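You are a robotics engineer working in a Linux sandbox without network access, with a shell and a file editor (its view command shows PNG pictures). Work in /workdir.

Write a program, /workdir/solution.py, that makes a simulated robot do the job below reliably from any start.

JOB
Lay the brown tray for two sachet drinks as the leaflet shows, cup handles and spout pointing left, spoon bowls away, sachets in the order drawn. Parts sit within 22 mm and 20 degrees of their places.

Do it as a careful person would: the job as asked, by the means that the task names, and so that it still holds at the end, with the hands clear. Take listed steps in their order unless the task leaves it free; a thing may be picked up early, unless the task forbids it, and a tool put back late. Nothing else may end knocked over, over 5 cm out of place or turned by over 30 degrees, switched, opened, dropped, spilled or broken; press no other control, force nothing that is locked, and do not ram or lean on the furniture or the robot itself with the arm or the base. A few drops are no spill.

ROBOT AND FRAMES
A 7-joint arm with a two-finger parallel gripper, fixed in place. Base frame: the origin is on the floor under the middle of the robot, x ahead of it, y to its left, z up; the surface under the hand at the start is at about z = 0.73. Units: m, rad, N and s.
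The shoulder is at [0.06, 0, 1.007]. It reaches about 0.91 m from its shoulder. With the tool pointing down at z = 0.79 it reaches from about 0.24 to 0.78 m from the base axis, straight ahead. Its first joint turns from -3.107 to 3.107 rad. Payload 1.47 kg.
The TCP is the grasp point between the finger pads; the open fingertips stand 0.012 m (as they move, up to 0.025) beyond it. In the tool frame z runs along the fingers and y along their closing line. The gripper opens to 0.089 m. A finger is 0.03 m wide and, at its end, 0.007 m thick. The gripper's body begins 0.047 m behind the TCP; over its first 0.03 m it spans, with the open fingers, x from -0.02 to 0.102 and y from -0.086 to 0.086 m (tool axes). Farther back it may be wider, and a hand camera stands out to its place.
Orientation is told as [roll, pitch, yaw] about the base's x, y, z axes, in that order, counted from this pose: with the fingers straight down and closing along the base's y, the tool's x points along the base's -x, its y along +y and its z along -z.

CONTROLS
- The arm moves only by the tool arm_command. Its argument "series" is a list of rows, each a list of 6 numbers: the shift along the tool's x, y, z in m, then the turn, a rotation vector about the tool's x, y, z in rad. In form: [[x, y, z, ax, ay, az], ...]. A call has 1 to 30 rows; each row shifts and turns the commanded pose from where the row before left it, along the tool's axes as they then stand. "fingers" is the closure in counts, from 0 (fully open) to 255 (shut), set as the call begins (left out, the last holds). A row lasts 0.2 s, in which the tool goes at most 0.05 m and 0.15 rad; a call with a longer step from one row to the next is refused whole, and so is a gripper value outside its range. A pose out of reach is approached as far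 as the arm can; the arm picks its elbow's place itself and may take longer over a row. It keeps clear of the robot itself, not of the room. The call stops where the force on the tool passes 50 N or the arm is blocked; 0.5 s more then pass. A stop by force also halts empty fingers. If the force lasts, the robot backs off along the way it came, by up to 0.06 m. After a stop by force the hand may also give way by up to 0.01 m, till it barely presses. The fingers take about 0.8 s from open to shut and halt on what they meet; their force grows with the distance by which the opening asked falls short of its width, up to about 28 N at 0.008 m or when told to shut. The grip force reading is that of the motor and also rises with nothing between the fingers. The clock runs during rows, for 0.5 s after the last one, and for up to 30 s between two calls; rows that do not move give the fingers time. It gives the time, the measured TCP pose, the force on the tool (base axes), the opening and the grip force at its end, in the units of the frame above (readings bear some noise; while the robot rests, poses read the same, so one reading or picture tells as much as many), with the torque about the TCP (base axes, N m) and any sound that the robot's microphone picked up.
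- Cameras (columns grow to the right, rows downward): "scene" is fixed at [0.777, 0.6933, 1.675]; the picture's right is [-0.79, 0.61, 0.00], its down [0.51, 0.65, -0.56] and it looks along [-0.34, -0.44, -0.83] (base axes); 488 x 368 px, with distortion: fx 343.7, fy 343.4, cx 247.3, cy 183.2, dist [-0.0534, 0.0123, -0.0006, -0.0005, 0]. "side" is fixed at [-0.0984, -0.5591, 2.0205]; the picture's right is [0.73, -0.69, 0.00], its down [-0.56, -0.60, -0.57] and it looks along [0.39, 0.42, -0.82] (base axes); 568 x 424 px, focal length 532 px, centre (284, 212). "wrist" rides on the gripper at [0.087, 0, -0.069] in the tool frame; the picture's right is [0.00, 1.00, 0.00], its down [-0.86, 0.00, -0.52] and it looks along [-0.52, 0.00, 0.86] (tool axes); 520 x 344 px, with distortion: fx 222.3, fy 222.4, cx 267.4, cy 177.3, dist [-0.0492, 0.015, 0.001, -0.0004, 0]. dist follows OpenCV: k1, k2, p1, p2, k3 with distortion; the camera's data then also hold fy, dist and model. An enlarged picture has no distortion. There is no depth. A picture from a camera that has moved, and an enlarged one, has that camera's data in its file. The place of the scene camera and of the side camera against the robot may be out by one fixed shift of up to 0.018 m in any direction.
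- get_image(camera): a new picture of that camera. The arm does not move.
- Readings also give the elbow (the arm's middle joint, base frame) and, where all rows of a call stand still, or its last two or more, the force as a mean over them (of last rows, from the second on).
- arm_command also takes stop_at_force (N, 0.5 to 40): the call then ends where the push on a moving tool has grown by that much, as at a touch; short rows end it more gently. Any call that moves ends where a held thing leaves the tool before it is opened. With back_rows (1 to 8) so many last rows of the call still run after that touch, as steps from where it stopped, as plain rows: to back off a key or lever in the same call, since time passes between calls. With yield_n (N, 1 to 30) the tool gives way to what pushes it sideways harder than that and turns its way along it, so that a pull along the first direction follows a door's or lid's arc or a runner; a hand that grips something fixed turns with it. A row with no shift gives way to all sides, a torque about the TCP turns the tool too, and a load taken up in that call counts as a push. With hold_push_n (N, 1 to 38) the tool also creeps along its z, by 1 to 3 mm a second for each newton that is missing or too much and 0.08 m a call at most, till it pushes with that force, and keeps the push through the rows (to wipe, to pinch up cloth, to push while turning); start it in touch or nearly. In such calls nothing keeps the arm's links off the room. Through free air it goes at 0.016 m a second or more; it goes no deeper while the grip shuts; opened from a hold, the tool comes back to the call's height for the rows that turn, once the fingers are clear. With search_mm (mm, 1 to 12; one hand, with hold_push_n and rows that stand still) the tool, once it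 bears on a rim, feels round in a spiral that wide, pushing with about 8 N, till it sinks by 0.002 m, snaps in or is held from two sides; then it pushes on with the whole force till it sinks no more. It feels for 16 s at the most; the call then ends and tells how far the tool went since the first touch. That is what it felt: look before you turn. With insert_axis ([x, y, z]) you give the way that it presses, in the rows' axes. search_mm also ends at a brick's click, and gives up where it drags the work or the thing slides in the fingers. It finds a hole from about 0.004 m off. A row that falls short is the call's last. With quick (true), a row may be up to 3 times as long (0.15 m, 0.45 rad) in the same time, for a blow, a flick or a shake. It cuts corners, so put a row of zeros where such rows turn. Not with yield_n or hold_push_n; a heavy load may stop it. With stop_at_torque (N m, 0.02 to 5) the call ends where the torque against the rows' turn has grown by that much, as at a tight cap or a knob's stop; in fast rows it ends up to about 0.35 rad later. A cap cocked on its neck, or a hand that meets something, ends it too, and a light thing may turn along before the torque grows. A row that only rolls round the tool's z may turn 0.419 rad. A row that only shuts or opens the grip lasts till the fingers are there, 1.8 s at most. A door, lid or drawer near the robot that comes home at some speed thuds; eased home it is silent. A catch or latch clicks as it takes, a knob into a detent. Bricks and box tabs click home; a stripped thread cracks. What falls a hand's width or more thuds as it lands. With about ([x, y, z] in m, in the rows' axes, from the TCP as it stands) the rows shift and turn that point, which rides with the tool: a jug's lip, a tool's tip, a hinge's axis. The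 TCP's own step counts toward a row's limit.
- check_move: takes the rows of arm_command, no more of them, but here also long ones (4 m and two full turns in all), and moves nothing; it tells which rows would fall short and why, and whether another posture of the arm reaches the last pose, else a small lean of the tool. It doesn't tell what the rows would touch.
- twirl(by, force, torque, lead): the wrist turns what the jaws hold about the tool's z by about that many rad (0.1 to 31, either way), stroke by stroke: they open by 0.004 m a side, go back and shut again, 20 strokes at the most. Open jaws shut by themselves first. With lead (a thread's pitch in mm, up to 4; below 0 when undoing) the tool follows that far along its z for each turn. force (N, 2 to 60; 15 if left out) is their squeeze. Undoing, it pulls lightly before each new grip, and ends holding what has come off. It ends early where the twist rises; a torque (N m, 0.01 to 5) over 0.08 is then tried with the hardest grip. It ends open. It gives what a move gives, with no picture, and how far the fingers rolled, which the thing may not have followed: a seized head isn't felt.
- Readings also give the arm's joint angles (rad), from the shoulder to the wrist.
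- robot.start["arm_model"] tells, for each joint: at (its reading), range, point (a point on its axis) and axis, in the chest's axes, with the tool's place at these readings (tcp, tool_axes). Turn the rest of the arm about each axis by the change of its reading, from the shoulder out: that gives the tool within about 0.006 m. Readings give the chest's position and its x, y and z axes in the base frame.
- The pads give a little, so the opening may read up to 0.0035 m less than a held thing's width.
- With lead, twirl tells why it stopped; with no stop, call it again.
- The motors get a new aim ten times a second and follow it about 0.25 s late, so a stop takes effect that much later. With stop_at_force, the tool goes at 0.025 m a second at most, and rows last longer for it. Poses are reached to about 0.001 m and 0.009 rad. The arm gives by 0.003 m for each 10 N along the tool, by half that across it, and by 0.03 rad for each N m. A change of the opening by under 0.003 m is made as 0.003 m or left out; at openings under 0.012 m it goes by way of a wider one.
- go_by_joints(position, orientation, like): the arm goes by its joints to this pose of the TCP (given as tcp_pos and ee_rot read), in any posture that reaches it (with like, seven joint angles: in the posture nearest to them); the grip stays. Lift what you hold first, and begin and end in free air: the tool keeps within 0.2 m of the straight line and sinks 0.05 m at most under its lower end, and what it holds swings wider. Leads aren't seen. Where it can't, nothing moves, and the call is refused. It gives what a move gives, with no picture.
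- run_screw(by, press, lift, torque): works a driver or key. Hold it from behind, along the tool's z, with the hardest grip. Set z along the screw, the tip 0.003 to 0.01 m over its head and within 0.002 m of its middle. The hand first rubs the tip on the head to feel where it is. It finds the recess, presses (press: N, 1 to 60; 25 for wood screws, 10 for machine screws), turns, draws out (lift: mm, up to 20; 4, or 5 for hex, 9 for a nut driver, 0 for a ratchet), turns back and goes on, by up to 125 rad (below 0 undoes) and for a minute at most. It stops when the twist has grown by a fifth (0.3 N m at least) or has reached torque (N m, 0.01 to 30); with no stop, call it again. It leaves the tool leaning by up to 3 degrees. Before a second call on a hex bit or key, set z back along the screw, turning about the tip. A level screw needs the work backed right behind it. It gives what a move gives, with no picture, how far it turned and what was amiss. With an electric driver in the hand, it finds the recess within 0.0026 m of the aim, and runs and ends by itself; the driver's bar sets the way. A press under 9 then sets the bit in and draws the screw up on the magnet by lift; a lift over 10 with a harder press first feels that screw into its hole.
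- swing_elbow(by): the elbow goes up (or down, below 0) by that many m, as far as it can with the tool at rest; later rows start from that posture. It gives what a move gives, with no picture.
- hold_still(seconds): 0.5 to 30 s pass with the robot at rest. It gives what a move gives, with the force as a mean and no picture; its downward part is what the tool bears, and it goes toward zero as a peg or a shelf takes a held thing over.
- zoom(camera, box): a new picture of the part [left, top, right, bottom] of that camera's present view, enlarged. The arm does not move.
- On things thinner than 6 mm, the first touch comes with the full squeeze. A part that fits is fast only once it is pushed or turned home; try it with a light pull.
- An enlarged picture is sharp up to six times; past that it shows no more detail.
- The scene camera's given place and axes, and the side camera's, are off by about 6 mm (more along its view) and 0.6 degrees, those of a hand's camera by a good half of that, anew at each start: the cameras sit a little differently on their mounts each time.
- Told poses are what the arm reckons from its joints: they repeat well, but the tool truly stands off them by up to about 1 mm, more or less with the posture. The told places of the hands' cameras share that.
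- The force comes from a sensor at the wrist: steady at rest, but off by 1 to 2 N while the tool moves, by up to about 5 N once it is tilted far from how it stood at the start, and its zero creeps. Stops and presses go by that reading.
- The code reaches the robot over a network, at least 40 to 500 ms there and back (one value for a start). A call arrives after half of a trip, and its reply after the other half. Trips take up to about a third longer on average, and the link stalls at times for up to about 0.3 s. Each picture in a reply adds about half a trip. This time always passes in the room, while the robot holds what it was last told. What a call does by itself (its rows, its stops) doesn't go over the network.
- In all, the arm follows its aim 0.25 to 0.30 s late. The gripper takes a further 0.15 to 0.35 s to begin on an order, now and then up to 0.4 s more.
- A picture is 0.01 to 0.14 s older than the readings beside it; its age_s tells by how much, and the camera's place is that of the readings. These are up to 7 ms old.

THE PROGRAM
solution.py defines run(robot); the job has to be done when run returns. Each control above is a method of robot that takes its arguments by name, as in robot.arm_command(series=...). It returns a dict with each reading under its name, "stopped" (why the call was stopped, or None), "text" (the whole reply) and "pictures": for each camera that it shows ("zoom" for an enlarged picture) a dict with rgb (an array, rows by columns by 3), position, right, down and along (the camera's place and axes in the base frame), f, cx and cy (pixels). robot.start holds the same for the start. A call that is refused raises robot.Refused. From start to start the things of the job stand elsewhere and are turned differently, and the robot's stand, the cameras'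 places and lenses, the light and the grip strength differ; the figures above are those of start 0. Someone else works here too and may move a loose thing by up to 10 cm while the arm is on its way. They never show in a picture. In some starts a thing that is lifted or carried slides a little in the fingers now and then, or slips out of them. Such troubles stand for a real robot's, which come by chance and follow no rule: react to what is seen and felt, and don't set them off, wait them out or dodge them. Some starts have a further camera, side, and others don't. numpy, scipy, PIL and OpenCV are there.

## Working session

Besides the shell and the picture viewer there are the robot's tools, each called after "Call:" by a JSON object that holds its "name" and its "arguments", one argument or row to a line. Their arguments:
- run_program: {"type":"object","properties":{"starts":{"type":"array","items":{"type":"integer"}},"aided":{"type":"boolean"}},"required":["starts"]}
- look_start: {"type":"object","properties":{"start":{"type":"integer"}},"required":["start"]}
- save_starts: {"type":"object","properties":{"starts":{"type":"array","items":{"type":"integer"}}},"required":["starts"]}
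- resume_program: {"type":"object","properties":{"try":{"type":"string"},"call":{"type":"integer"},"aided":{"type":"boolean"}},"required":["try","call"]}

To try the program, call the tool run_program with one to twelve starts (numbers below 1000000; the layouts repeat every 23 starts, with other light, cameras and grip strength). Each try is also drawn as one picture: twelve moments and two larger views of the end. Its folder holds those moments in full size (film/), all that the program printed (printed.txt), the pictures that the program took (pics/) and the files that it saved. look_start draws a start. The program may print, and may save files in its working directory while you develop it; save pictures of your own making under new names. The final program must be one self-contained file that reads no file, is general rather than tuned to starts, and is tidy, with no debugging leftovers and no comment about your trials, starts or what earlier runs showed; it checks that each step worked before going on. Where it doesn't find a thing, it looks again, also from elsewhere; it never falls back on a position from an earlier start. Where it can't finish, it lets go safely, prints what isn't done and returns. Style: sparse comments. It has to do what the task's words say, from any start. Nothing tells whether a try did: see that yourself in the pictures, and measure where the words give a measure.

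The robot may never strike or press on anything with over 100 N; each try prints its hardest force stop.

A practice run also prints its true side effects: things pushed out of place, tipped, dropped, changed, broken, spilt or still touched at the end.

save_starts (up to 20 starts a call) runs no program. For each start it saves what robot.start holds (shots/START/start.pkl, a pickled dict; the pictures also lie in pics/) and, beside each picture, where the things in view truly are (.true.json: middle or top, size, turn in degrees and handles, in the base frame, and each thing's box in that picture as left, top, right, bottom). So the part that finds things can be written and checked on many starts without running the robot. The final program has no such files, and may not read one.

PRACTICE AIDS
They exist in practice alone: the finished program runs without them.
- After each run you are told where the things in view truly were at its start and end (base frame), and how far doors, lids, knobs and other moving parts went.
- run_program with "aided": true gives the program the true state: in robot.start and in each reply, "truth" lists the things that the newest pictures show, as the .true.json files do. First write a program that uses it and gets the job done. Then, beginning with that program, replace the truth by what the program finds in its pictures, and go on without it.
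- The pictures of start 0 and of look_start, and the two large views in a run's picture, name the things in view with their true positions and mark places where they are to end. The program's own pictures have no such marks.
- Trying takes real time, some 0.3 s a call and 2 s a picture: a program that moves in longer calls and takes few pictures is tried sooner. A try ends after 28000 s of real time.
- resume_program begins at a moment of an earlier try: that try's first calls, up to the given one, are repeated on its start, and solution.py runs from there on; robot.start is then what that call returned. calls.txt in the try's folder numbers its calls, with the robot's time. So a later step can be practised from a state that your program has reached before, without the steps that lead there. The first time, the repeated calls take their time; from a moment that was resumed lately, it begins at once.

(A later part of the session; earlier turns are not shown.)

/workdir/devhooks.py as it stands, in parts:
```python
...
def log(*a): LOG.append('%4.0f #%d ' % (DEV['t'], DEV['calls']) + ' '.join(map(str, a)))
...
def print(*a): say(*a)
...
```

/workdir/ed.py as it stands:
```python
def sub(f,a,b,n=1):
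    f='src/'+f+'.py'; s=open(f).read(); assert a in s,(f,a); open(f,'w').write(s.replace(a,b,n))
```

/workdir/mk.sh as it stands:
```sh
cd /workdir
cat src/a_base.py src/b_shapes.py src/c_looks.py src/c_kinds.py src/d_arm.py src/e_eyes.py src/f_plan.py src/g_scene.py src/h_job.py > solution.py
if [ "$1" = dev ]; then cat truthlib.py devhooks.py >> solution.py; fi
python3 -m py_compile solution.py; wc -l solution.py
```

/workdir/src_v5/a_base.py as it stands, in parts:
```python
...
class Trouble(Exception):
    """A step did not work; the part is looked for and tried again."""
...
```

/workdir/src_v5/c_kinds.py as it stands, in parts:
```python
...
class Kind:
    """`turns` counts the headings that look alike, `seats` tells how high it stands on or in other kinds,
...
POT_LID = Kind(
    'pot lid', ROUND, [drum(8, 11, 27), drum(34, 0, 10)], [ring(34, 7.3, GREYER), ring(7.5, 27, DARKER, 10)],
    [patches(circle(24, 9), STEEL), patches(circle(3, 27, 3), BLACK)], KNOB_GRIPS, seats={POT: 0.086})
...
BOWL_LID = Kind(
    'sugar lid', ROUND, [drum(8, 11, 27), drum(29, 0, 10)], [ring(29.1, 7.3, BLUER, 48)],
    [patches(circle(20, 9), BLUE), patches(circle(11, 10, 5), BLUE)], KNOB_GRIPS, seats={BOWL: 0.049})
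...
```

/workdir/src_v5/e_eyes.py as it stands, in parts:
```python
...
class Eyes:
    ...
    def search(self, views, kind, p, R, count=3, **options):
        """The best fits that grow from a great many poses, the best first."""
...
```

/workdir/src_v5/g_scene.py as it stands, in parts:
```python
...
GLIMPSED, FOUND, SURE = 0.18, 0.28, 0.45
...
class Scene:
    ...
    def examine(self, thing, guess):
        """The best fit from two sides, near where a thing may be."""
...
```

```bash
cd /workdir; python3 - <<'E'
import re,glob,collections,numpy as np
S=collections.defaultdict(list)
for f in sorted(glob.glob('runs/03[89]*/log.txt')+glob.glob('runs/04[01]*/log.txt')+glob.glob('runs/02[1-7]*/log.txt')):
    for l in open(f):
        m=re.search(r'fit\[(\d+)\] (.+?) (\d\.\d\d) at \[\s*(\S+)\s+(\S+)\s+(\S+)\s*\]',l)
        if m:
            z=float(m[6]); k=m[2]
            if 'lid' in k: k+=' high' if z>760 else ' low'
            S[k].append((float(m[3]),f,m[1]))
for k,v in sorted(S.items()):
    v.sort(); a=np.array([x[0] for x in v]); print('%-16s'%k,len(a),np.percentile(a,[0,1,5,50,100]).round(2), [(x[0],x[1][5:17],x[2]) for x in v[:6]] if 'lid' in k else '')
E
for r in 440 442; do grep -E "lid|DROP|SWEEP" runs/042_start$r/log.txt | tail -32 | cut -c1-150; echo; done
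```

```text
berry sachet     336 [0.3  0.38 0.47 0.59 0.7 ] 
cup              687 [0.35 0.65 0.68 0.75 0.81] 
lemon sachet     378 [0.05 0.14 0.29 0.6  0.76] 
orange sachet    397 [0.19 0.24 0.37 0.61 0.77] 
pot              716 [0.05 0.06 0.07 0.35 0.64] 
pot lid high     136 [0.54 0.54 0.55 0.6  0.7 ] [(0.54, '023_start412', '133'), (0.54, '026_start421', '409'), (0.54, '040_start632', '179'), (0.54, '041_start15/', '133'), (0.55, '021_start303', '175'), (0.55, '023_start415', '133')]
pot lid low      171 [0.05 0.44 0.64 0.7  0.74] [(0.05, '022_start406', '174'), (0.06, '022_start406', '176'), (0.61, '026_start420', '152'), (0.62, '039_start619', '53'), (0.63, '021_start306', '130'), (0.63, '041_start600', '153')]
rack             680 [0.27 0.29 0.34 0.72 0.82] 
sachet holder    84 [0.44 0.46 0.47 0.57 0.67] 
saucer           883 [0.09 0.41 0.7  0.86 0.97] 
spoon            1068 [0.18 0.25 0.34 0.58 0.78] 
spoon beaker     258 [0.38 0.39 0.41 0.44 0.51] 
sugar bowl       464 [0.05 0.06 0.25 0.47 0.53] 
sugar lid high   154 [0.51 0.52 0.54 0.58 0.66] [(0.51, '022_start406', '225'), (0.52, '039_start621', '180'), (0.52, '041_start15/', '126'), (0.52, '041_start15/', '173'), (0.53, '022_start403', '177'), (0.53, '022_start406', '164')]
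sugar lid low    275 [0.53 0.57 0.63 0.7  0.76] [(0.53, '039_start619', '6'), (0.53, '040_start619', '6'), (0.54, '022_start409', '6'), (0.58, '041_start500', '6'), (0.59, '040_start627', '6'), (0.61, '022_start411', '6')]
tray             826 [0.35 0.43 0.48 0.65 0.81] 
 835 #454 LAY pot lid
 843 #462   fit[157] pot lid 0.25 at [475.6  29.4 718.6] moved [-86.3  80.8 -11.4] yaw 91 tilt 36 err [43.6 -1.6  5.6] yaw 0 truetilt 129 cpu 2.9
 850 #466   fit[159] pot lid 0.20 at [479.3  29.2 718.6] moved [ 3.8 -0.2  0. ] yaw 91 tilt 36 err [47.3 -1.8  5.6] yaw 0 truetilt 129 cpu 2.8
 857 #470   fit[161] pot lid 0.23 at [567.8 -46.6 794.4] moved [ 6.   4.8 64.4] yaw 60 tilt 27 err [135.8 -77.6  81.4] yaw 0 truetilt 129 cpu 2.6
 863 #474   fit[163] pot lid 0.29 at [563.6 -49.5 798.9] moved [-4.2 -2.9  4.5] yaw 103 tilt 11 err [131.6 -80.5  85.9] yaw 0 truetilt 129 cpu 2.5
 863 #474 SWEEP 0.1 pot lid
 892 #488   fit[170] pot lid 0.40 at [563.9 -50.8 821. ] moved [-2.3  3.7  0. ] yaw 0 tilt 0 err [131.9 -81.8 108. ] yaw 0 truetilt 129 cpu 2.7
 898 #492   fit[172] pot lid 0.24 at [564.3 -48.  801.1] moved [ 3.7 26.5 66.1] yaw -167 tilt 13 err [132.3 -79.   88.1] yaw 0 truetilt 129 cpu 3.3
 906 #496   fit[174] pot lid 0.35 at [563.8 -49.2 801.1] moved [-0.5 -1.2  0. ] yaw -167 tilt 13 err [131.8 -80.2  88.1] yaw 0 truetilt 129 cpu 2.5
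 913 #500   fit[176] pot lid 0.22 at [504.5 765.2 787.3] moved [102.1  41.1 -55.9] yaw -51 tilt 11 err [ 72.5 734.2  74.3] yaw 0 truetilt 129 cpu 2.7
 920 #504   fit[178] pot lid 0.22 at [503.9 765.7 787.3] moved [-0.6  0.5  0. ] yaw -51 tilt 11 err [ 71.9 734.7  74.3] yaw 0 truetilt 129 cpu 2.8
 920 #504 SWEEP -0.1 pot lid
 950 #518   fit[185] pot lid 0.33 at [563.6 -49.5 821. ] moved [2.1 1.  0. ] yaw 0 tilt 0 err [131.6 -80.5 108. ] yaw 0 truetilt 129 cpu 2.4
 958 #522   fit[187] pot lid 0.25 at [558.8 -60.8 821.1] moved [ 70.5 126.9  85.4] yaw 152 tilt 10 err [126.8 -91.8 108.1] yaw 0 truetilt 129 cpu 2.6
 965 #526   fit[189] pot lid 0.33 at [563.6 -50.  821. ] moved [ 4.8 10.8 -0.1] yaw 0 tilt 0 err [131.6 -81.  108. ] yaw 0 truetilt 129 cpu 2.4
 972 #530   fit[191] pot lid 0.40 at [570.7 -57.8 802.7] moved [  92.8 -108.5    4.3] yaw 131 tilt 41 err [138.7 -88.8  89.7] yaw 0 truetilt 129 cpu 2
 980 #534   fit[193] pot lid 0.30 at [564.4 -49.3 803.9] moved [-6.2  8.5  1.2] yaw -65 tilt 12 err [132.4 -80.3  90.9] yaw 0 truetilt 129 cpu 2.5
 980 #534    stop pot lid [ 0.3 -1.2  0. ] yaw 0 tilt 0 True
1038 #578   fit[215] sugar lid 0.56 at [ 568.1 -179.7  784. ] moved [-1.  -1.3  0. ] yaw 0 tilt 0 err [ 0.1 -0.7  0. ] yaw 0 truetilt 0 cpu 0.1
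1043 #582   fit[217] pot lid 0.33 at [564.2 -49.8 821. ] moved [0.5 1.5 0. ] yaw -2 tilt 0 err [132.2 -80.8 108. ] yaw 0 truetilt 129 cpu 2.6
1051 #586   fit[219] pot lid 0.32 at [563.6 -49.7 821. ] moved [-0.1  1.6  0. ] yaw 0 tilt 0 err [131.6 -80.7 108. ] yaw 0 truetilt 129 cpu 2.4
1051 #586 SWEEP 0.1 pot lid
1080 #600   fit[226] pot lid 0.33 at [563.6 -49.5 821. ] moved [-1.3  4.3  0. ] yaw 0 tilt 0 err [131.6 -80.5 108. ] yaw 0 truetilt 129 cpu 2.5
1088 #604   fit[228] pot lid 0.21 at [506.3 765.4 784.9] moved [102.3  46.3 -71.3] yaw -57 tilt 6 err [ 74.3 734.4  71.9] yaw 0 truetilt 129 cpu 2.3
1096 #608   fit[230] pot lid 0.23 at [505.7 763.9 784.9] moved [-0.6 -1.5  0. ] yaw -57 tilt 6 err [ 73.7 732.9  71.9] yaw 0 truetilt 129 cpu 2.7
1104 #612   fit[232] pot lid 0.22 at [565.5 -47.4 802.3] moved [ 4.9 27.7 67.3] yaw -127 tilt 19 err [133.5 -78.4  89.3] yaw 0 truetilt 129 cpu 2.5
1110 #616   fit[234] pot lid 0.32 at [564.2 -48.1 802.3] moved [-1.3 -0.7  0. ] yaw -127 tilt 19 err [132.2 -79.1  89.3] yaw 0 truetilt 129 cpu 2.7
1110 #616 SWEEP -0.1 pot lid
1137 #630   fit[241] pot lid 0.33 at [563.6 -49.5 821. ] moved [1.5 1.6 0. ] yaw 0 tilt 0 err [131.6 -80.5 108. ] yaw 0 truetilt 129 cpu 3.0
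1145 #634   fit[243] pot lid 0.23 at [ 491.3 -180.9  723.3] moved [  4.   13.4 -31.7] yaw 33 tilt 32 err [  59.3 -211.9   10.3] yaw 0 truetilt 129 cpu
1153 #638   fit[245] pot lid 0.39 at [570.6 -58.1 803.6] moved [  93.9 -106.6   12.4] yaw 134 tilt 42 err [138.6 -89.1  90.6] yaw 0 truetilt 129 cpu 3
1160 #642   fit[247] pot lid 0.29 at [565.5 -48.9 802.9] moved [-5.1  9.2 -0.7] yaw -67 tilt 10 err [133.5 -79.9  89.9] yaw 0 truetilt 129 cpu 2.6

1947 #1122 pot lid: the grip missed
1947 #1122 LAY pot lid
1954 #1130   fit[460] pot lid 0.31 at [554.7 -94.6 813.5] moved [-1.1 -0.3  0. ] yaw 63 tilt 17 err [ 11.7 -97.6 102.5] yaw 0 truetilt 146 cpu 3.1
1960 #1134   fit[462] pot lid 0.31 at [554.7 -94.4 813.5] moved [-1.1 -0.   0. ] yaw 63 tilt 17 err [ 11.7 -97.4 102.5] yaw 0 truetilt 146 cpu 3.5
1960 #1134 SWEEP 0.1 pot lid
1987 #1148   fit[469] pot lid 0.34 at [555.5 -96.3 821. ] moved [-1.5  1.7  0. ] yaw 0 tilt 0 err [ 12.5 -99.3 110. ] yaw 0 truetilt 146 cpu 3.5
1994 #1152   fit[471] pot lid 0.30 at [556.2 -93.3 810.5] moved [ 10.3 -99.6  75.5] yaw 122 tilt 18 err [ 13.2 -96.3  99.5] yaw 0 truetilt 146 cpu 3.5
2000 #1156   fit[473] pot lid 0.33 at [554.3 -94.6 810.5] moved [-2.  -1.3  0. ] yaw 122 tilt 18 err [ 11.3 -97.6  99.5] yaw 0 truetilt 146 cpu 3.1
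2009 #1160   fit[475] pot lid 0.18 at [421.5 706.6 800.8] moved [-76.8  42.6 -77. ] yaw -28 tilt 22 err [-121.5  703.6   89.8] yaw 0 truetilt 146 cpu 
2009 #1160 SWEEP -0.1 pot lid
2040 #1174   fit[482] pot lid 0.37 at [556.1 -95.4 814.9] moved [ 0.5  0.4 -6.1] yaw 143 tilt 17 err [ 13.1 -98.4 103.9] yaw 0 truetilt 146 cpu 3.3
2047 #1178   fit[484] pot lid 0.18 at [ 670.6 -381.3  770.3] moved [ 29.5  -4.  -57.1] yaw 47 tilt 39 err [ 127.6 -384.3   59.3] yaw 0 truetilt 146 cp
2056 #1182   fit[486] pot lid 0.32 at [556.2 -92.9 809.4] moved [ 11.2 -96.8  74.4] yaw -148 tilt 16 err [ 13.2 -95.9  98.4] yaw 0 truetilt 146 cpu 3.
2063 #1186   fit[488] pot lid 0.32 at [555.3 -94.7 809.4] moved [-0.9 -1.8  0. ] yaw -148 tilt 16 err [ 12.3 -97.7  98.4] yaw 0 truetilt 146 cpu 3.5
2079 #1192 pot lid: the grip missed
2079 #1192 LAY pot lid
2087 #1200   fit[492] pot lid 0.39 at [555.7 -96.  814.9] moved [-0.5 -0.3  0. ] yaw 142 tilt 17 err [ 12.7 -99.  103.9] yaw 0 truetilt 146 cpu 3.8
2095 #1204   fit[494] pot lid 0.40 at [555.9 -96.1 814.9] moved [-0.3 -0.3  0. ] yaw 142 tilt 17 err [ 12.9 -99.1 103.9] yaw 0 truetilt 146 cpu 3.2
2095 #1204 SWEEP 0.1 pot lid
2125 #1218   fit[501] pot lid 0.35 at [556.3 -95.3 813.7] moved [-0.6  2.3 -7.3] yaw 154 tilt 18 err [ 13.3 -98.3 102.7] yaw 0 truetilt 146 cpu 3.4
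2132 #1222   fit[503] pot lid 0.23 at [ 499.1 -255.2  724.5] moved [ 3.6 -5.9  4.1] yaw -139 tilt 33 err [ -43.9 -258.2   13.5] yaw 0 truetilt 146 cpu
2140 #1226   fit[505] pot lid 0.30 at [557.3 -92.  808.6] moved [ 11.9 -96.7  73.6] yaw -11 tilt 18 err [ 14.3 -95.   97.6] yaw 0 truetilt 146 cpu 3.6
2146 #1230   fit[507] pot lid 0.35 at [555.4 -94.  808.6] moved [-1.9 -1.9  0. ] yaw -11 tilt 18 err [ 12.4 -97.   97.6] yaw 0 truetilt 146 cpu 2.5
2146 #1230 SWEEP -0.1 pot lid
2174 #1244   fit[514] pot lid 0.34 at [556.2 -95.7 818.1] moved [ 0.9  0.4 -2.9] yaw 49 tilt 5 err [ 13.2 -98.7 107.1] yaw 0 truetilt 146 cpu 3.2
2180 #1248   fit[516] pot lid 0.20 at [ 499.3 -257.1  725.5] moved [  3.1  10.  -21. ] yaw 163 tilt 36 err [ -43.7 -260.1   14.5] yaw 0 truetilt 146 c
2188 #1252   fit[518] pot lid 0.32 at [557.3 -92.5 809.8] moved [  9.3 -93.9  74.8] yaw -117 tilt 18 err [ 14.3 -95.5  98.8] yaw 0 truetilt 146 cpu 3.
2194 #1256   fit[520] pot lid 0.33 at [555.2 -93.6 809.8] moved [-2.2 -1.1  0. ] yaw -117 tilt 18 err [ 12.2 -96.6  98.8] yaw 0 truetilt 146 cpu 3.5
2210 #1262 pot lid: the grip missed
2262 #1306   fit[542] sugar lid 0.61 at [ 566.9 -232.9  784. ] moved [ 0.1 -0.   0. ] yaw 0 tilt 0 err [ 0.9 -0.9  0. ] yaw 0 truetilt 0 cpu 0.1
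2577 #1484   fit[606] sugar lid 0.60 at [ 567.7 -231.1  784. ] moved [-0.4 -0.3  0. ] yaw 0 tilt 0 err [ 0.7 -1.1  0. ] yaw 0 truetilt 0 cpu 0.2
2577 #1484 Not finished: not laid: right spoon, pot lid
```

```bash
cd /workdir; python3 - <<'E'
from ed import sub
sub('g_scene', '''        best = self.examine(thing, thing)
        if best.score < (SURE if thing.fallen else FOUND):''', '''        best, least = self.examine(thing, thing), SURE if thing.kind in LIDS else FOUND
        if best.score < (SURE if thing.fallen else least):''')
sub('g_scene', '''        if best.score < FOUND:
            raise Trouble(f'the {thing.kind.name} is nowhere to be seen')
        if not''', '''        if best.score < least:
            raise Trouble(f'the {thing.kind.name} is nowhere to be seen')
        if not''')
sub('g_scene', "0.05 if thing.kind in (POT_LID, BOWL_LID) else 0.15", "0.05 if thing.kind in LIDS else 0.15")
sub('h_job', "if part.kind in (POT_LID, BOWL_LID) else", "if part.kind in LIDS else")
sub('c_kinds', '''RACK = Kind(
    'rack\'''', '''LIDS = POT_LID, BOWL_LID
RACK = Kind(
    'rack\'''')
E
grep -n "LIDS" src/*.py; sh mk.sh dev
```

```text
src/c_kinds.py:128:LIDS = POT_LID, BOWL_LID
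src/g_scene.py:109:            tilted.score -= 0.05 if thing.kind in LIDS else 0.15
src/g_scene.py:152:        best, least = self.examine(thing, thing), SURE if thing.kind in LIDS else FOUND
src/h_job.py:86:        slack, rise, tilt = (0.005, 0.003, 0.07) if part.kind in LIDS else (0.014, 0.008, 0.25)
1325 solution.py
```

Call:
{"name": "run_program", "arguments": {
  "starts": [700,701,702,703,704,705,706,707,708,709,710,711]
}}

```text
start 700: the program ran to its end; ended at 973 s after 526 calls; force stops 0; side effects: none; picture: runs/043_start700/film.png
truly, at the start (base frame, m): serving tray middle [0.42, -0.01, 0.74], turned -90.0 degrees; saucer middle [0.355, 0.307, 0.739], turned -92.0 degrees; cup middle [0.518, 0.31, 0.76], turned 5.0 degrees; spoon middle [0.462, 0.46, 0.809], turned -150.0 degrees; saucer middle [0.294, -0.358, 0.739], turned -89.0 degrees; cup middle [0.479, -0.314, 0.76], turned 25.0 degrees; spoon middle [0.461, 0.48, 0.809], turned 147.0 degrees; sachet rack middle [0.444, -0.475, 0.746], turned 8.0 degrees; orange sachet middle [0.646, -0.325, 0.775], turned -90.0 degrees; lemon sachet middle [0.582, -0.325, 0.775], turned -90.0 degrees; berry sachet middle [0.614, -0.325, 0.775], turned -90.0 degrees; hot water pot middle [0.699, 0.327, 0.776], turned 34.0 degrees; pot lid middle [0.281, 0.503, 0.743], turned 77.0 degrees; sugar bowl middle [0.558, -0.522, 0.757], turned -164.0 degrees; sugar lid middle [0.617, -0.431, 0.743], turned -78.0 degrees; leaflet middle [0.71, 0.003, 0.863], turned -98.0 degrees
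truly, at the end (base frame, m): serving tray middle [0.42, -0.01, 0.74], turned -90.0 degrees; saucer middle [0.363, 0.128, 0.744], turned 149.0 degrees; cup middle [0.369, 0.142, 0.77], turned 88.0 degrees; spoon middle [0.381, -0.186, 0.742], turned 1.0 degrees; saucer middle [0.361, -0.082, 0.744], turned 1.0 degrees; cup middle [0.364, -0.073, 0.77], turned 88.0 degrees; spoon middle [0.378, 0.025, 0.742], turned 0.0 degrees; sachet rack middle [0.502, 0.133, 0.751], turned -180.0 degrees; orange sachet middle [0.503, 0.164, 0.78], turned 0.0 degrees; lemon sachet middle [0.502, 0.135, 0.78], turned 0.0 degrees; berry sachet middle [0.503, 0.1, 0.78], turned 1.0 degrees; hot water pot middle [0.511, -0.058, 0.781], turned -90.0 degrees; pot lid middle [0.51, -0.054, 0.834], turned 17.0 degrees; sugar bowl middle [0.518, -0.181, 0.762], turned -149.0 degrees; sugar lid middle [0.518, -0.18, 0.797], turned -64.0 degrees; leaflet middle [0.71, 0.003, 0.863], turned -98.0 degrees
truly, parts that move: light switch rocker turns from -7 (shut) to 7 (open) degrees: 7 at the start, 7 to 7 on the way, 7 at the end
The tray is laid.
t 972 calls 526 pics 182 cpu 86 real 706

start 701: the program ran to its end; ended at 992 s after 524 calls; force stops 0; side effects: none; picture: runs/043_start701/film.png
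truly, at the start (base frame, m): serving tray middle [0.47, -0.06, 0.74], turned -90.0 degrees; saucer middle [0.338, 0.295, 0.739], turned -86.0 degrees; cup middle [0.571, 0.282, 0.76], turned -2.0 degrees; spoon middle [0.529, 0.402, 0.809], turned -177.0 degrees; saucer middle [0.339, -0.412, 0.739], turned -5.0 degrees; cup middle [0.488, -0.374, 0.76], turned 96.0 degrees; spoon middle [0.538, 0.42, 0.809], turned 120.0 degrees; sachet rack middle [0.491, -0.548, 0.746], turned 117.0 degrees; orange sachet middle [0.696, -0.375, 0.775], turned -90.0 degrees; lemon sachet middle [0.632, -0.375, 0.775], turned -90.0 degrees; berry sachet middle [0.664, -0.375, 0.775], turned -90.0 degrees; hot water pot middle [0.704, 0.315, 0.776], turned -75.0 degrees; pot lid middle [0.386, 0.493, 0.743], turned -88.0 degrees; sugar bowl middle [0.676, -0.51, 0.757], turned 6.0 degrees; sugar lid middle [0.326, -0.561, 0.743], turned 56.0 degrees; leaflet middle [0.771, -0.061, 0.863], turned -78.0 degrees
truly, at the end (base frame, m): serving tray middle [0.47, -0.06, 0.74], turned -90.0 degrees; saucer middle [0.41, 0.079, 0.744], turned 154.0 degrees; cup middle [0.416, 0.094, 0.77], turned 89.0 degrees; spoon middle [0.426, -0.232, 0.742], turned -1.0 degrees; saucer middle [0.407, -0.128, 0.744], turned 100.0 degrees; cup middle [0.406, -0.119, 0.77], turned 90.0 degrees; spoon middle [0.426, -0.024, 0.742], turned 0.0 degrees; sachet rack middle [0.548, 0.085, 0.751], turned -179.0 degrees; orange sachet middle [0.549, 0.118, 0.78], turned 0.0 degrees; lemon sachet middle [0.548, 0.083, 0.78], turned 1.0 degrees; berry sachet middle [0.549, 0.051, 0.78], turned 2.0 degrees; hot water pot middle [0.559, -0.106, 0.781], turned -90.0 degrees; pot lid middle [0.558, -0.102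, 0.834], turned -161.0 degrees; sugar bowl middle [0.566, -0.23, 0.762], turned 36.0 degrees; sugar lid middle [0.565, -0.23, 0.797], turned 86.0 degrees; spoon pot middle [0.546, 0.406, 0.78], turned -112.0 degrees
truly, parts that move: light switch rocker turns from -7 (shut) to 7 (open) degrees: 7 at the start, 7 to 7 on the way, 7 at the end
The tray is laid.
t 991 calls 524 pics 182 cpu 87 real 732

start 702: the program ran to its end; ended at 957 s after 538 calls; force stops 0; side effects: none; picture: runs/043_start702/film.png
truly, at the start (base frame, m): serving tray middle [0.47, -0.01, 0.74], turned -90.0 degrees; saucer middle [0.356, 0.341, 0.739], turned -83.0 degrees; cup middle [0.526, 0.299, 0.76], turned -14.0 degrees; spoon middle [0.505, 0.415, 0.809], turned -156.0 degrees; saucer middle [0.35, -0.339, 0.739], turned -82.0 degrees; cup middle [0.529, -0.314, 0.76], turned 25.0 degrees; spoon middle [0.507, 0.436, 0.809], turned 142.0 degrees; sachet rack middle [0.373, -0.501, 0.746], turned -44.0 degrees; orange sachet middle [0.696, -0.325, 0.775], turned -90.0 degrees; lemon sachet middle [0.632, -0.325, 0.775], turned -90.0 degrees; berry sachet middle [0.664, -0.325, 0.775], turned -90.0 degrees; hot water pot middle [0.795, 0.33, 0.776], turned -28.0 degrees; pot lid middle [0.378, 0.596, 0.743], turned -37.0 degrees; sugar bowl middle [0.613, -0.483, 0.757], turned 165.0 degrees; sugar lid middle [0.511, -0.527, 0.743], turned 3.0 degrees; spoon pot middle [0.52, 0.425, 0.78], turned -90.0 degrees
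truly, at the end (base frame, m): serving tray middle [0.47, -0.01, 0.74], turned -90.0 degrees; saucer middle [0.408, 0.129, 0.744], turned -174.0 degrees; cup middle [0.413, 0.144, 0.77], turned 88.0 degrees; spoon middle [0.432, -0.184, 0.742], turned 0.0 degrees; saucer middle [0.409, -0.079, 0.744], turned -7.0 degrees; cup middle [0.412, -0.07, 0.77], turned 89.0 degrees; spoon middle [0.426, 0.024, 0.742], turned 1.0 degrees; sachet rack middle [0.552, 0.135, 0.751], turned 0.0 degrees; orange sachet middle [0.552, 0.167, 0.78], turned 0.0 degrees; lemon sachet middle [0.552, 0.133, 0.78], turned 0.0 degrees; berry sachet middle [0.552, 0.104, 0.78], turned 1.0 degrees; hot water pot middle [0.56, -0.056, 0.781], turned -90.0 degrees; pot lid middle [0.56, -0.051, 0.834], turned -97.0 degrees; sugar bowl middle [0.567, -0.179, 0.762], turned -180.0 degrees; sugar lid middle [0.568, -0.178, 0.797], turned 33.0 degrees; spoon pot middle [0.52, 0.426, 0.78], turned -89.0 degrees
truly, parts that move: light switch rocker turns from -7 (shut) to 7 (open) degrees: 7 at the start, 7 to 7 on the way, 7 at the end
right saucer: it has been moved
The tray is laid.
t 956 calls 538 pics 187 cpu 88 real 716

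start 703: the program ran to its end; ended at 960 s after 574 calls; force stops 0; side effects: none; picture: runs/043_start703/film.png
truly, at the start (base frame, m): serving tray middle [0.47, 0.04, 0.74], turned -90.0 degrees; saucer middle [0.363, 0.377, 0.739], turned -84.0 degrees; cup middle [0.544, 0.387, 0.76], turned 6.0 degrees; spoon middle [0.534, 0.506, 0.809], turned -171.0 degrees; saucer middle [0.357, -0.298, 0.739], turned -96.0 degrees; cup middle [0.529, -0.264, 0.76], turned 25.0 degrees; spoon middle [0.54, 0.526, 0.809], turned 127.0 degrees; sachet rack middle [0.562, -0.483, 0.746], turned -37.0 degrees; orange sachet middle [0.696, -0.275, 0.775], turned -90.0 degrees; lemon sachet middle [0.632, -0.275, 0.775], turned -90.0 degrees; berry sachet middle [0.664, -0.275, 0.775], turned -90.0 degrees; hot water pot middle [0.695, 0.386, 0.776], turned -102.0 degrees; pot lid middle [0.377, 0.529, 0.744], turned -36.0 degrees; sugar bowl middle [0.673, -0.432, 0.757], turned 63.0 degrees; sugar lid middle [0.333, -0.468, 0.743], turned 73.0 degrees; spoon pot middle [0.55, 0.512, 0.78], turned -105.0 degrees
truly, at the end (base frame, m): serving tray middle [0.47, 0.04, 0.74], turned -90.0 degrees; saucer middle [0.405, 0.176, 0.744], turned 171.0 degrees; cup middle [0.408, 0.192, 0.77], turned 89.0 degrees; spoon middle [0.427, -0.133, 0.742], turned -4.0 degrees; saucer middle [0.409, -0.032, 0.744], turned -50.0 degrees; cup middle [0.41, -0.021, 0.77], turned 91.0 degrees; spoon middle [0.427, 0.063, 0.742], turned 11.0 degrees; sachet rack middle [0.547, 0.186, 0.751], turned 0.0 degrees; orange sachet middle [0.547, 0.216, 0.78], turned 0.0 degrees; lemon sachet middle [0.547, 0.184, 0.78], turned 0.0 degrees; berry sachet middle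 [0.547, 0.152, 0.78], turned 1.0 degrees; hot water pot middle [0.557, -0.008, 0.781], turned -90.0 degrees; pot lid middle [0.557, -0.003, 0.834], turned -96.0 degrees; sugar bowl middle [0.565, -0.13, 0.762], turned 81.0 degrees; sugar lid middle [0.566, -0.129, 0.797], turned 118.0 degrees; leaflet middle [0.787, 0.027, 0.863], turned -88.0 degrees
truly, parts that move: light switch rocker turns from -7 (shut) to 7 (open) degrees: 7 at the start, 7 to 7 on the way, 7 at the end
left spoon: its way was barred
left spoon: its way was barred
The tray is laid.
t 959 calls 574 pics 194 cpu 95 real 758

start 704: the program ran to its end; ended at 1042 s after 544 calls; force stops 0; side effects: none; picture: runs/043_start704/film.png
truly, at the start (base frame, m): serving tray middle [0.494, -0.023, 0.74], turned -90.0 degrees; saucer middle [0.344, 0.32, 0.739], turned -91.0 degrees; cup middle [0.529, 0.295, 0.76], turned -25.0 degrees; spoon middle [0.548, 0.416, 0.809], turned -168.0 degrees; saucer middle [0.353, -0.362, 0.739], turned -83.0 degrees; cup middle [0.528, -0.364, 0.76], turned 101.0 degrees; spoon middle [0.554, 0.435, 0.809], turned 129.0 degrees; sachet rack middle [0.762, -0.39, 0.746], turned 14.0 degrees; orange sachet middle [0.696, -0.325, 0.775], turned -90.0 degrees; lemon sachet middle [0.632, -0.325, 0.775], turned -90.0 degrees; berry sachet middle [0.664, -0.325, 0.775], turned -90.0 degrees; hot water pot middle [0.721, 0.331, 0.776], turned -43.0 degrees; pot lid middle [0.327, 0.584, 0.743], turned -109.0 degrees; sugar bowl middle [0.631, -0.504, 0.757], turned 62.0 degrees; sugar lid middle [0.42, -0.543, 0.743], turned -12.0 degrees; spoon pot middle [0.565, 0.422, 0.78], turned -102.0 degrees
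truly, at the end (base frame, m): serving tray middle [0.494, -0.023, 0.74], turned -90.0 degrees; saucer middle [0.432, 0.117, 0.744], turned 119.0 degrees; cup middle [0.433, 0.132, 0.77], turned 89.0 degrees; spoon middle [0.448, -0.198, 0.742], turned -1.0 degrees; saucer middle [0.429, -0.092, 0.744], turned 7.0 degrees; cup middle [0.427, -0.082, 0.77], turned 90.0 degrees; spoon middle [0.446, 0.011, 0.742], turned 0.0 degrees; sachet rack middle [0.572, 0.121, 0.751], turned 179.0 degrees; orange sachet middle [0.573, 0.151, 0.78], turned -1.0 degrees; lemon sachet middle [0.572, 0.123, 0.78], turned -1.0 degrees; berry sachet middle [0.572, 0.09, 0.78], turned 0.0 degrees; hot water pot middle [0.582, -0.073, 0.781], turned -90.0 degrees; pot lid middle [0.583, -0.069, 0.834], turned -170.0 degrees; sugar bowl middle [0.586, -0.194, 0.762], turned 76.0 degrees; sugar lid middle [0.586, -0.195, 0.797], turned 32.0 degrees; spoon pot middle [0.564, 0.426, 0.78], turned -97.0 degrees
truly, parts that move: light switch rocker turns from -7 (shut) to 7 (open) degrees: 7 at the start, 7 to 7 on the way, 7 at the end
left saucer: the fingers met something
The tray is laid.
t 1041 calls 544 pics 188 cpu 90 real 736

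start 705: the program ran to its end; ended at 1051 s after 545 calls; force stops 0; side effects: none; picture: runs/043_start705/film.png
truly, at the start (base frame, m): serving tray middle [0.47, -0.01, 0.74], turned -90.0 degrees; saucer middle [0.362, 0.393, 0.739], turned -87.0 degrees; cup middle [0.549, 0.294, 0.76], turned -20.0 degrees; spoon middle [0.587, 0.414, 0.809], turned -157.0 degrees; saucer middle [0.349, -0.384, 0.739], turned -99.0 degrees; cup middle [0.529, -0.314, 0.76], turned 25.0 degrees; spoon middle [0.589, 0.435, 0.809], turned 140.0 degrees; sachet rack middle [0.815, -0.404, 0.746], turned -29.0 degrees; orange sachet middle [0.696, -0.325, 0.775], turned -90.0 degrees; lemon sachet middle [0.632, -0.325, 0.775], turned -90.0 degrees; berry sachet middle [0.664, -0.325, 0.775], turned -90.0 degrees; hot water pot middle [0.761, 0.31, 0.776], turned 59.0 degrees; pot lid middle [0.458, 0.584, 0.743], turned 24.0 degrees; sugar bowl middle [0.55, -0.502, 0.757], turned 0.0 degrees; sugar lid middle [0.422, -0.542, 0.743], turned 42.0 degrees
truly, at the end (base frame, m): serving tray middle [0.47, -0.01, 0.74], turned -90.0 degrees; saucer middle [0.41, 0.129, 0.744], turned 167.0 degrees; cup middle [0.415, 0.145, 0.77], turned 86.0 degrees; spoon middle [0.431, -0.184, 0.742], turned 1.0 degrees; saucer middle [0.412, -0.082, 0.744], turned -21.0 degrees; cup middle [0.415, -0.073, 0.77], turned 88.0 degrees; spoon middle [0.427, 0.025, 0.742], turned 0.0 degrees; sachet rack middle [0.554, 0.135, 0.751], turned 180.0 degrees; orange sachet middle [0.555, 0.165, 0.78], turned -1.0 degrees; lemon sachet middle [0.554, 0.135, 0.78], turned 0.0 degrees; berry sachet middle [0.555, 0.101, 0.78], turned 0.0 degrees; hot water pot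 middle [0.561, -0.055, 0.781], turned -91.0 degrees; pot lid middle [0.561, -0.051, 0.834], turned -34.0 degrees; sugar bowl middle [0.566, -0.181, 0.762], turned 30.0 degrees; sugar lid middle [0.567, -0.181, 0.797], turned 87.0 degrees; spoon pot middle [0.602, 0.424, 0.78], turned -92.0 degrees
truly, parts that move: light switch rocker turns from -7 (shut) to 7 (open) degrees: 7 at the start, 7 to 7 on the way, 7 at the end
right saucer: it has been moved
The tray is laid.
t 1050 calls 545 pics 189 cpu 89 real 739

start 706: the program ran to its end; ended at 879 s after 526 calls; force stops 0; side effects: none; picture: runs/043_start706/film.png
truly, at the start (base frame, m): serving tray middle [0.42, -0.06, 0.74], turned -90.0 degrees; saucer middle [0.341, 0.273, 0.739], turned -90.0 degrees; cup middle [0.563, 0.241, 0.76], turned 4.0 degrees; spoon middle [0.516, 0.374, 0.809], turned -177.0 degrees; saucer middle [0.306, -0.39, 0.739], turned -95.0 degrees; cup middle [0.479, -0.364, 0.76], turned 25.0 degrees; spoon middle [0.525, 0.393, 0.809], turned 120.0 degrees; sachet rack middle [0.516, -0.511, 0.746], turned 11.0 degrees; orange sachet middle [0.646, -0.375, 0.775], turned -90.0 degrees; lemon sachet middle [0.582, -0.375, 0.775], turned -90.0 degrees; berry sachet middle [0.614, -0.375, 0.775], turned -90.0 degrees; hot water pot middle [0.737, 0.263, 0.776], turned 137.0 degrees; pot lid middle [0.303, 0.479, 0.743], turned 90.0 degrees; sugar bowl middle [0.661, -0.534, 0.757], turned -109.0 degrees; sugar lid middle [0.382, -0.553, 0.743], turned 54.0 degrees; leaflet middle [0.749, -0.106, 0.863], turned -97.0 degrees
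truly, at the end (base frame, m): serving tray middle [0.42, -0.06, 0.74], turned -90.0 degrees; saucer middle [0.359, 0.078, 0.744], turned -166.0 degrees; cup middle [0.362, 0.092, 0.77], turned 88.0 degrees; spoon middle [0.376, -0.233, 0.742], turned 0.0 degrees; saucer middle [0.358, -0.129, 0.744], turned -5.0 degrees; cup middle [0.359, -0.119, 0.77], turned 91.0 degrees; spoon middle [0.376, -0.023, 0.742], turned 0.0 degrees; sachet rack middle [0.501, 0.085, 0.751], turned -1.0 degrees; orange sachet middle [0.501, 0.118, 0.78], turned -1.0 degrees; lemon sachet middle [0.501, 0.083, 0.78], turned -1.0 degrees; berry sachet middle [0.501, 0.054, 0.78], turned 0.0 degrees; hot water pot middle [0.508, -0.107, 0.781], turned -88.0 degrees; pot lid middle [0.508, -0.103, 0.834], turned 15.0 degrees; sugar bowl middle [0.515, -0.23, 0.762], turned -109.0 degrees; sugar lid middle [0.515, -0.23, 0.797], turned 84.0 degrees; spoon pot middle [0.533, 0.379, 0.78], turned -111.0 degrees
truly, parts that move: light switch rocker turns from -7 (shut) to 7 (open) degrees: 7 at the start, 7 to 7 on the way, 7 at the end
The tray is laid.
t 879 calls 526 pics 182 cpu 86 real 690

start 707: the program ran to its end; ended at 878 s after 524 calls; force stops 0; side effects: none; picture: runs/043_start707/film.png
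truly, at the start (base frame, m): serving tray middle [0.47, 0.09, 0.74], turned -90.0 degrees; saucer middle [0.349, 0.414, 0.739], turned -91.0 degrees; cup middle [0.555, 0.391, 0.76], turned -8.0 degrees; spoon middle [0.529, 0.535, 0.809], turned -127.0 degrees; saucer middle [0.322, -0.269, 0.739], turned 52.0 degrees; cup middle [0.508, -0.237, 0.76], turned 13.0 degrees; spoon middle [0.52, 0.554, 0.809], turned 170.0 degrees; sachet rack middle [0.596, -0.367, 0.746], turned -115.0 degrees; orange sachet middle [0.696, -0.225, 0.775], turned -90.0 degrees; lemon sachet middle [0.632, -0.225, 0.775], turned -90.0 degrees; berry sachet middle [0.664, -0.225, 0.775], turned -90.0 degrees; hot water pot middle [0.735, 0.421, 0.776], turned -79.0 degrees; pot lid middle [0.317, 0.591, 0.743], turned 83.0 degrees; sugar bowl middle [0.722, -0.37, 0.757], turned 130.0 degrees; sugar lid middle [0.394, -0.443, 0.743], turned -173.0 degrees
truly, at the end (base frame, m): serving tray middle [0.47, 0.09, 0.74], turned -90.0 degrees; saucer middle [0.407, 0.231, 0.744], turned 120.0 degrees; cup middle [0.413, 0.246, 0.77], turned 87.0 degrees; spoon middle [0.43, -0.081, 0.742], turned -1.0 degrees; saucer middle [0.407, 0.02, 0.744], turned 97.0 degrees; cup middle [0.412, 0.03, 0.77], turned 88.0 degrees; spoon middle [0.425, 0.128, 0.742], turned 0.0 degrees; sachet rack middle [0.551, 0.235, 0.751], turned 0.0 degrees; orange sachet middle [0.552, 0.268, 0.78], turned -1.0 degrees; lemon sachet middle [0.551, 0.234, 0.78], turned 0.0 degrees; berry sachet middle [0.551, 0.202, 0.78], turned 1.0 degrees; hot water pot middle [0.559, 0.046, 0.781], turned -90.0 degrees; pot lid middle [0.56, 0.049, 0.834], turned 23.0 degrees; sugar bowl middle [0.566, -0.077, 0.762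], turned 145.0 degrees; sugar lid middle [0.566, -0.076, 0.797], turned -128.0 degrees; leaflet middle [0.795, 0.075, 0.863], turned -89.0 degrees
The tray is laid.
t 878 calls 524 pics 182 cpu 82 real 669

start 708: the program ran to its end; ended at 986 s after 546 calls; force stops 0; side effects: none; picture: runs/043_start708/film.png
truly, at the start (base frame, m): serving tray middle [0.47, 0.09, 0.74], turned -90.0 degrees; saucer middle [0.379, 0.413, 0.739], turned -91.0 degrees; cup middle [0.557, 0.395, 0.76], turned -22.0 degrees; spoon middle [0.536, 0.55, 0.809], turned -150.0 degrees; saucer middle [0.349, -0.247, 0.739], turned -83.0 degrees; cup middle [0.529, -0.214, 0.76], turned 25.0 degrees; spoon middle [0.536, 0.571, 0.809], turned 147.0 degrees; sachet rack middle [0.519, -0.35, 0.746], turned -12.0 degrees; orange sachet middle [0.696, -0.225, 0.775], turned -90.0 degrees; lemon sachet middle [0.632, -0.225, 0.775], turned -90.0 degrees; berry sachet middle [0.664, -0.225, 0.775], turned -90.0 degrees; hot water pot middle [0.738, 0.464, 0.776], turned -160.0 degrees; pot lid middle [0.345, 0.57, 0.744], turned -93.0 degrees; sugar bowl middle [0.658, -0.346, 0.757], turned -78.0 degrees; sugar lid middle [0.375, -0.389, 0.743], turned -157.0 degrees; spoon pot middle [0.55, 0.562, 0.78], turned -84.0 degrees
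truly, at the end (base frame, m): serving tray middle [0.47, 0.09, 0.74], turned -90.0 degrees; saucer middle [0.409, 0.229, 0.744], turned 105.0 degrees; cup middle [0.412, 0.244, 0.77], turned 90.0 degrees; spoon middle [0.428, -0.082, 0.742], turned -3.0 degrees; saucer middle [0.407, 0.022, 0.744], turned -53.0 degrees; cup middle [0.41, 0.031, 0.77], turned 87.0 degrees; spoon middle [0.426, 0.122, 0.742], turned 4.0 degrees; sachet rack middle [0.55, 0.236, 0.751], turned 0.0 degrees; orange sachet middle [0.55, 0.267, 0.78], turned -1.0 degrees; lemon sachet middle [0.551, 0.238, 0.78], turned 0.0 degrees; berry sachet middle [0.55, 0.205, 0.78], turned 1.0 degrees; hot water pot middle [0.558, 0.044, 0.781], turned -90.0 degrees; pot lid middle [0.56, 0.047, 0.834], turned -153.0 degrees; sugar bowl middle [0.565, -0.079, 0.762], turned -47.0 degrees; sugar lid middle [0.564, -0.079, 0.797], turned -114.0 degrees; leaflet middle [0.736, 0.09, 0.863], turned -88.0 degrees
truly, parts that move: light switch rocker turns from -7 (shut) to 7 (open) degrees: 7 at the start, 7 to 7 on the way, 7 at the end
sugar lid: it has been moved
The tray is laid.
t 985 calls 546 pics 191 cpu 86 real 731

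start 709: the program ran to its end; ended at 980 s after 537 calls; force stops 0; side effects: none; picture: runs/043_start709/film.png
truly, at the start (base frame, m): serving tray middle [0.42, -0.16, 0.74], turned -90.0 degrees; saucer middle [0.305, 0.325, 0.739], turned 179.0 degrees; cup middle [0.479, 0.144, 0.76], turned -25.0 degrees; spoon middle [0.467, 0.264, 0.809], turned -157.0 degrees; saucer middle [0.277, -0.511, 0.739], turned -22.0 degrees; cup middle [0.479, -0.464, 0.76], turned 25.0 degrees; spoon middle [0.469, 0.285, 0.809], turned 140.0 degrees; sachet rack middle [0.465, -0.603, 0.746], turned -86.0 degrees; orange sachet middle [0.646, -0.475, 0.775], turned -90.0 degrees; lemon sachet middle [0.582, -0.475, 0.775], turned -90.0 degrees; berry sachet middle [0.614, -0.475, 0.775], turned -90.0 degrees; hot water pot middle [0.672, 0.234, 0.776], turned 138.0 degrees; pot lid middle [0.556, 0.402, 0.743], turned -84.0 degrees; sugar bowl middle [0.639, -0.557, 0.757], turned -88.0 degrees; sugar lid middle [0.294, -0.666, 0.743], turned -86.0 degrees; spoon pot middle [0.482, 0.274, 0.78], turned -92.0 degrees
truly, at the end (base frame, m): serving tray middle [0.42, -0.16, 0.74], turned -90.0 degrees; saucer middle [0.36, -0.019, 0.744], turned 134.0 degrees; cup middle [0.364, -0.003, 0.77], turned 86.0 degrees; spoon middle [0.382, -0.332, 0.742], turned -2.0 degrees; saucer middle [0.359, -0.228, 0.744], turned 99.0 degrees; cup middle [0.36, -0.218, 0.77], turned 90.0 degrees; spoon middle [0.373, -0.123, 0.742], turned 0.0 degrees; sachet rack middle [0.507, -0.015, 0.751], turned -1.0 degrees; orange sachet middle [0.508, 0.019, 0.78], turned 179.0 degrees; lemon sachet middle [0.508, -0.017, 0.78], turned -1.0 degrees; berry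 sachet middle [0.507, -0.049, 0.78], turned -1.0 degrees; hot water pot middle [0.51, -0.206, 0.781], turned -89.0 degrees; pot lid middle [0.511, -0.203, 0.834], turned -82.0 degrees; sugar bowl middle [0.517, -0.331, 0.762], turned -70.0 degrees; sugar lid middle [0.518, -0.331, 0.797], turned -40.0 degrees; leaflet middle [0.746, -0.134, 0.863], turned -98.0 degrees
truly, parts that move: light switch rocker turns from -7 (shut) to 7 (open) degrees: 7 at the start, 7 to 7 on the way, 7 at the end
pot lid: it has been moved
The tray is laid.
t 980 calls 537 pics 186 cpu 84 real 718

start 710: the program ran to its end; ended at 888 s after 524 calls; force stops 0; side effects: none; picture: runs/043_start710/film.png
truly, at the start (base frame, m): serving tray middle [0.42, 0.04, 0.74], turned -90.0 degrees; saucer middle [0.302, 0.365, 0.739], turned -86.0 degrees; cup middle [0.487, 0.35, 0.76], turned -21.0 degrees; spoon middle [0.487, 0.493, 0.809], turned -168.0 degrees; saucer middle [0.281, -0.329, 0.739], turned -170.0 degrees; cup middle [0.453, -0.266, 0.76], turned 12.0 degrees; spoon middle [0.492, 0.513, 0.809], turned 130.0 degrees; sachet rack middle [0.531, -0.426, 0.746], turned -111.0 degrees; orange sachet middle [0.646, -0.275, 0.775], turned -90.0 degrees; lemon sachet middle [0.582, -0.275, 0.775], turned -90.0 degrees; berry sachet middle [0.614, -0.275, 0.775], turned -90.0 degrees; hot water pot middle [0.665, 0.379, 0.776], turned -66.0 degrees; pot lid middle [0.345, 0.514, 0.744], turned -76.0 degrees; sugar bowl middle [0.65, -0.429, 0.757], turned -173.0 degrees; sugar lid middle [0.366, -0.48, 0.743], turned 59.0 degrees; leaflet middle [0.739, 0.008, 0.863], turned -101.0 degrees
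truly, at the end (base frame, m): serving tray middle [0.42, 0.04, 0.74], turned -90.0 degrees; saucer middle [0.354, 0.174, 0.744], turned 168.0 degrees; cup middle [0.357, 0.189, 0.77], turned 88.0 degrees; spoon middle [0.377, -0.138, 0.742], turned 0.0 degrees; saucer middle [0.353, -0.032, 0.744], turned -169.0 degrees; cup middle [0.356, -0.022, 0.77], turned 89.0 degrees; spoon middle [0.374, 0.075, 0.742], turned 0.0 degrees; sachet rack middle [0.501, 0.183, 0.751], turned 0.0 degrees; orange sachet middle [0.5, 0.217, 0.78], turned 0.0 degrees; lemon sachet middle [0.502, 0.184, 0.78], turned 0.0 degrees; berry sachet middle [0.502, 0.15, 0.78], turned 2.0 degrees; hot water pot middle [0.508, -0.009, 0.781], turned -90.0 degrees; pot lid middle [0.508, -0.005, 0.834], turned -136.0 degrees; sugar bowl middle [0.517, -0.132, 0.762], turned -158.0 degrees; sugar lid middle [0.516, -0.132, 0.797], turned 105.0 degrees; spoon pot middle [0.503, 0.5, 0.78], turned -102.0 degrees
The tray is laid.
t 888 calls 524 pics 182 cpu 86 real 701

start 711: the program ran to its end; ended at 1488 s after 799 calls; force stops 0; side effects: none; picture: runs/043_start711/film.png
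truly, at the start (base frame, m): serving tray middle [0.47, -0.06, 0.74], turned -90.0 degrees; saucer middle [0.359, 0.271, 0.739], turned -94.0 degrees; cup middle [0.568, 0.248, 0.76], turned -21.0 degrees; spoon middle [0.529, 0.39, 0.809], turned -159.0 degrees; saucer middle [0.362, -0.444, 0.739], turned -93.0 degrees; cup middle [0.529, -0.364, 0.76], turned 25.0 degrees; spoon middle [0.532, 0.411, 0.809], turned 139.0 degrees; sachet rack middle [0.493, -0.581, 0.746], turned 88.0 degrees; orange sachet middle [0.696, -0.375, 0.775], turned -90.0 degrees; lemon sachet middle [0.632, -0.375, 0.775], turned -90.0 degrees; berry sachet middle [0.664, -0.375, 0.775], turned -90.0 degrees; hot water pot middle [0.783, 0.29, 0.776], turned -71.0 degrees; pot lid middle [0.392, 0.45, 0.743], turned -150.0 degrees; sugar bowl middle [0.578, -0.492, 0.757], turned 87.0 degrees; sugar lid middle [0.33, -0.581, 0.743], turned -112.0 degrees; leaflet middle [0.791, -0.054, 0.863], turned -92.0 degrees
truly, at the end (base frame, m): serving tray middle [0.47, -0.06, 0.74], turned -90.0 degrees; saucer middle [0.412, 0.078, 0.744], turned 177.0 degrees; cup middle [0.416, 0.093, 0.77], turned 89.0 degrees; spoon middle [0.43, -0.236, 0.742], turned 0.0 degrees; saucer middle [0.417, -0.059, 0.746], turned 17.0 degrees; cup middle [0.416, -0.052, 0.773], turned 88.0 degrees; spoon middle [0.428, -0.003, 0.742], turned -16.0 degrees; sachet rack middle [0.548, 0.085, 0.751], turned -180.0 degrees; orange sachet middle [0.548, 0.115, 0.78], turned 0.0 degrees; lemon sachet middle [0.548, 0.087, 0.78], turned 0.0 degrees; berry sachet middle [0.549, 0.054, 0.78], turned 1.0 degrees; hot water pot middle [0.559, -0.108, 0.781], turned -89.0 degrees; pot lid middle [0.56,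 -0.104, 0.834], turned 135.0 degrees; sugar bowl middle [0.565, -0.229, 0.762], turned 102.0 degrees; sugar lid middle [0.565, -0.23, 0.797], turned -22.0 degrees; spoon pot middle [0.544, 0.403, 0.78], turned -89.0 degrees
truly, parts that move: light switch rocker turns from -7 (shut) to 7 (open) degrees: 7 at the start, 7 to 7 on the way, 7 at the end
rack: it has been moved
right cup: its way was barred
right saucer: something rests on it
right saucer: something rests on it
right saucer: something rests on it
right saucer: something rests on it
right saucer: something rests on it
right saucer: something rests on it
right saucer: something rests on it
right saucer: something rests on it
right saucer: something rests on it
right saucer: something rests on it
right saucer: something rests on it
sugar lid: it has been moved
left spoon: no way to move it
left spoon: no way to move it
left spoon: no way to move it
left spoon: no way to move it
left spoon: no way to move it
left spoon: no way to move it
left spoon: no way to move it
left spoon: no way to move it
left spoon: no way to move it
left spoon: no way to move it
left spoon: no way to move it
Not finished: not laid: left spoon, right saucer
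t 1488 calls 799 pics 311 cpu 161 real 976
```

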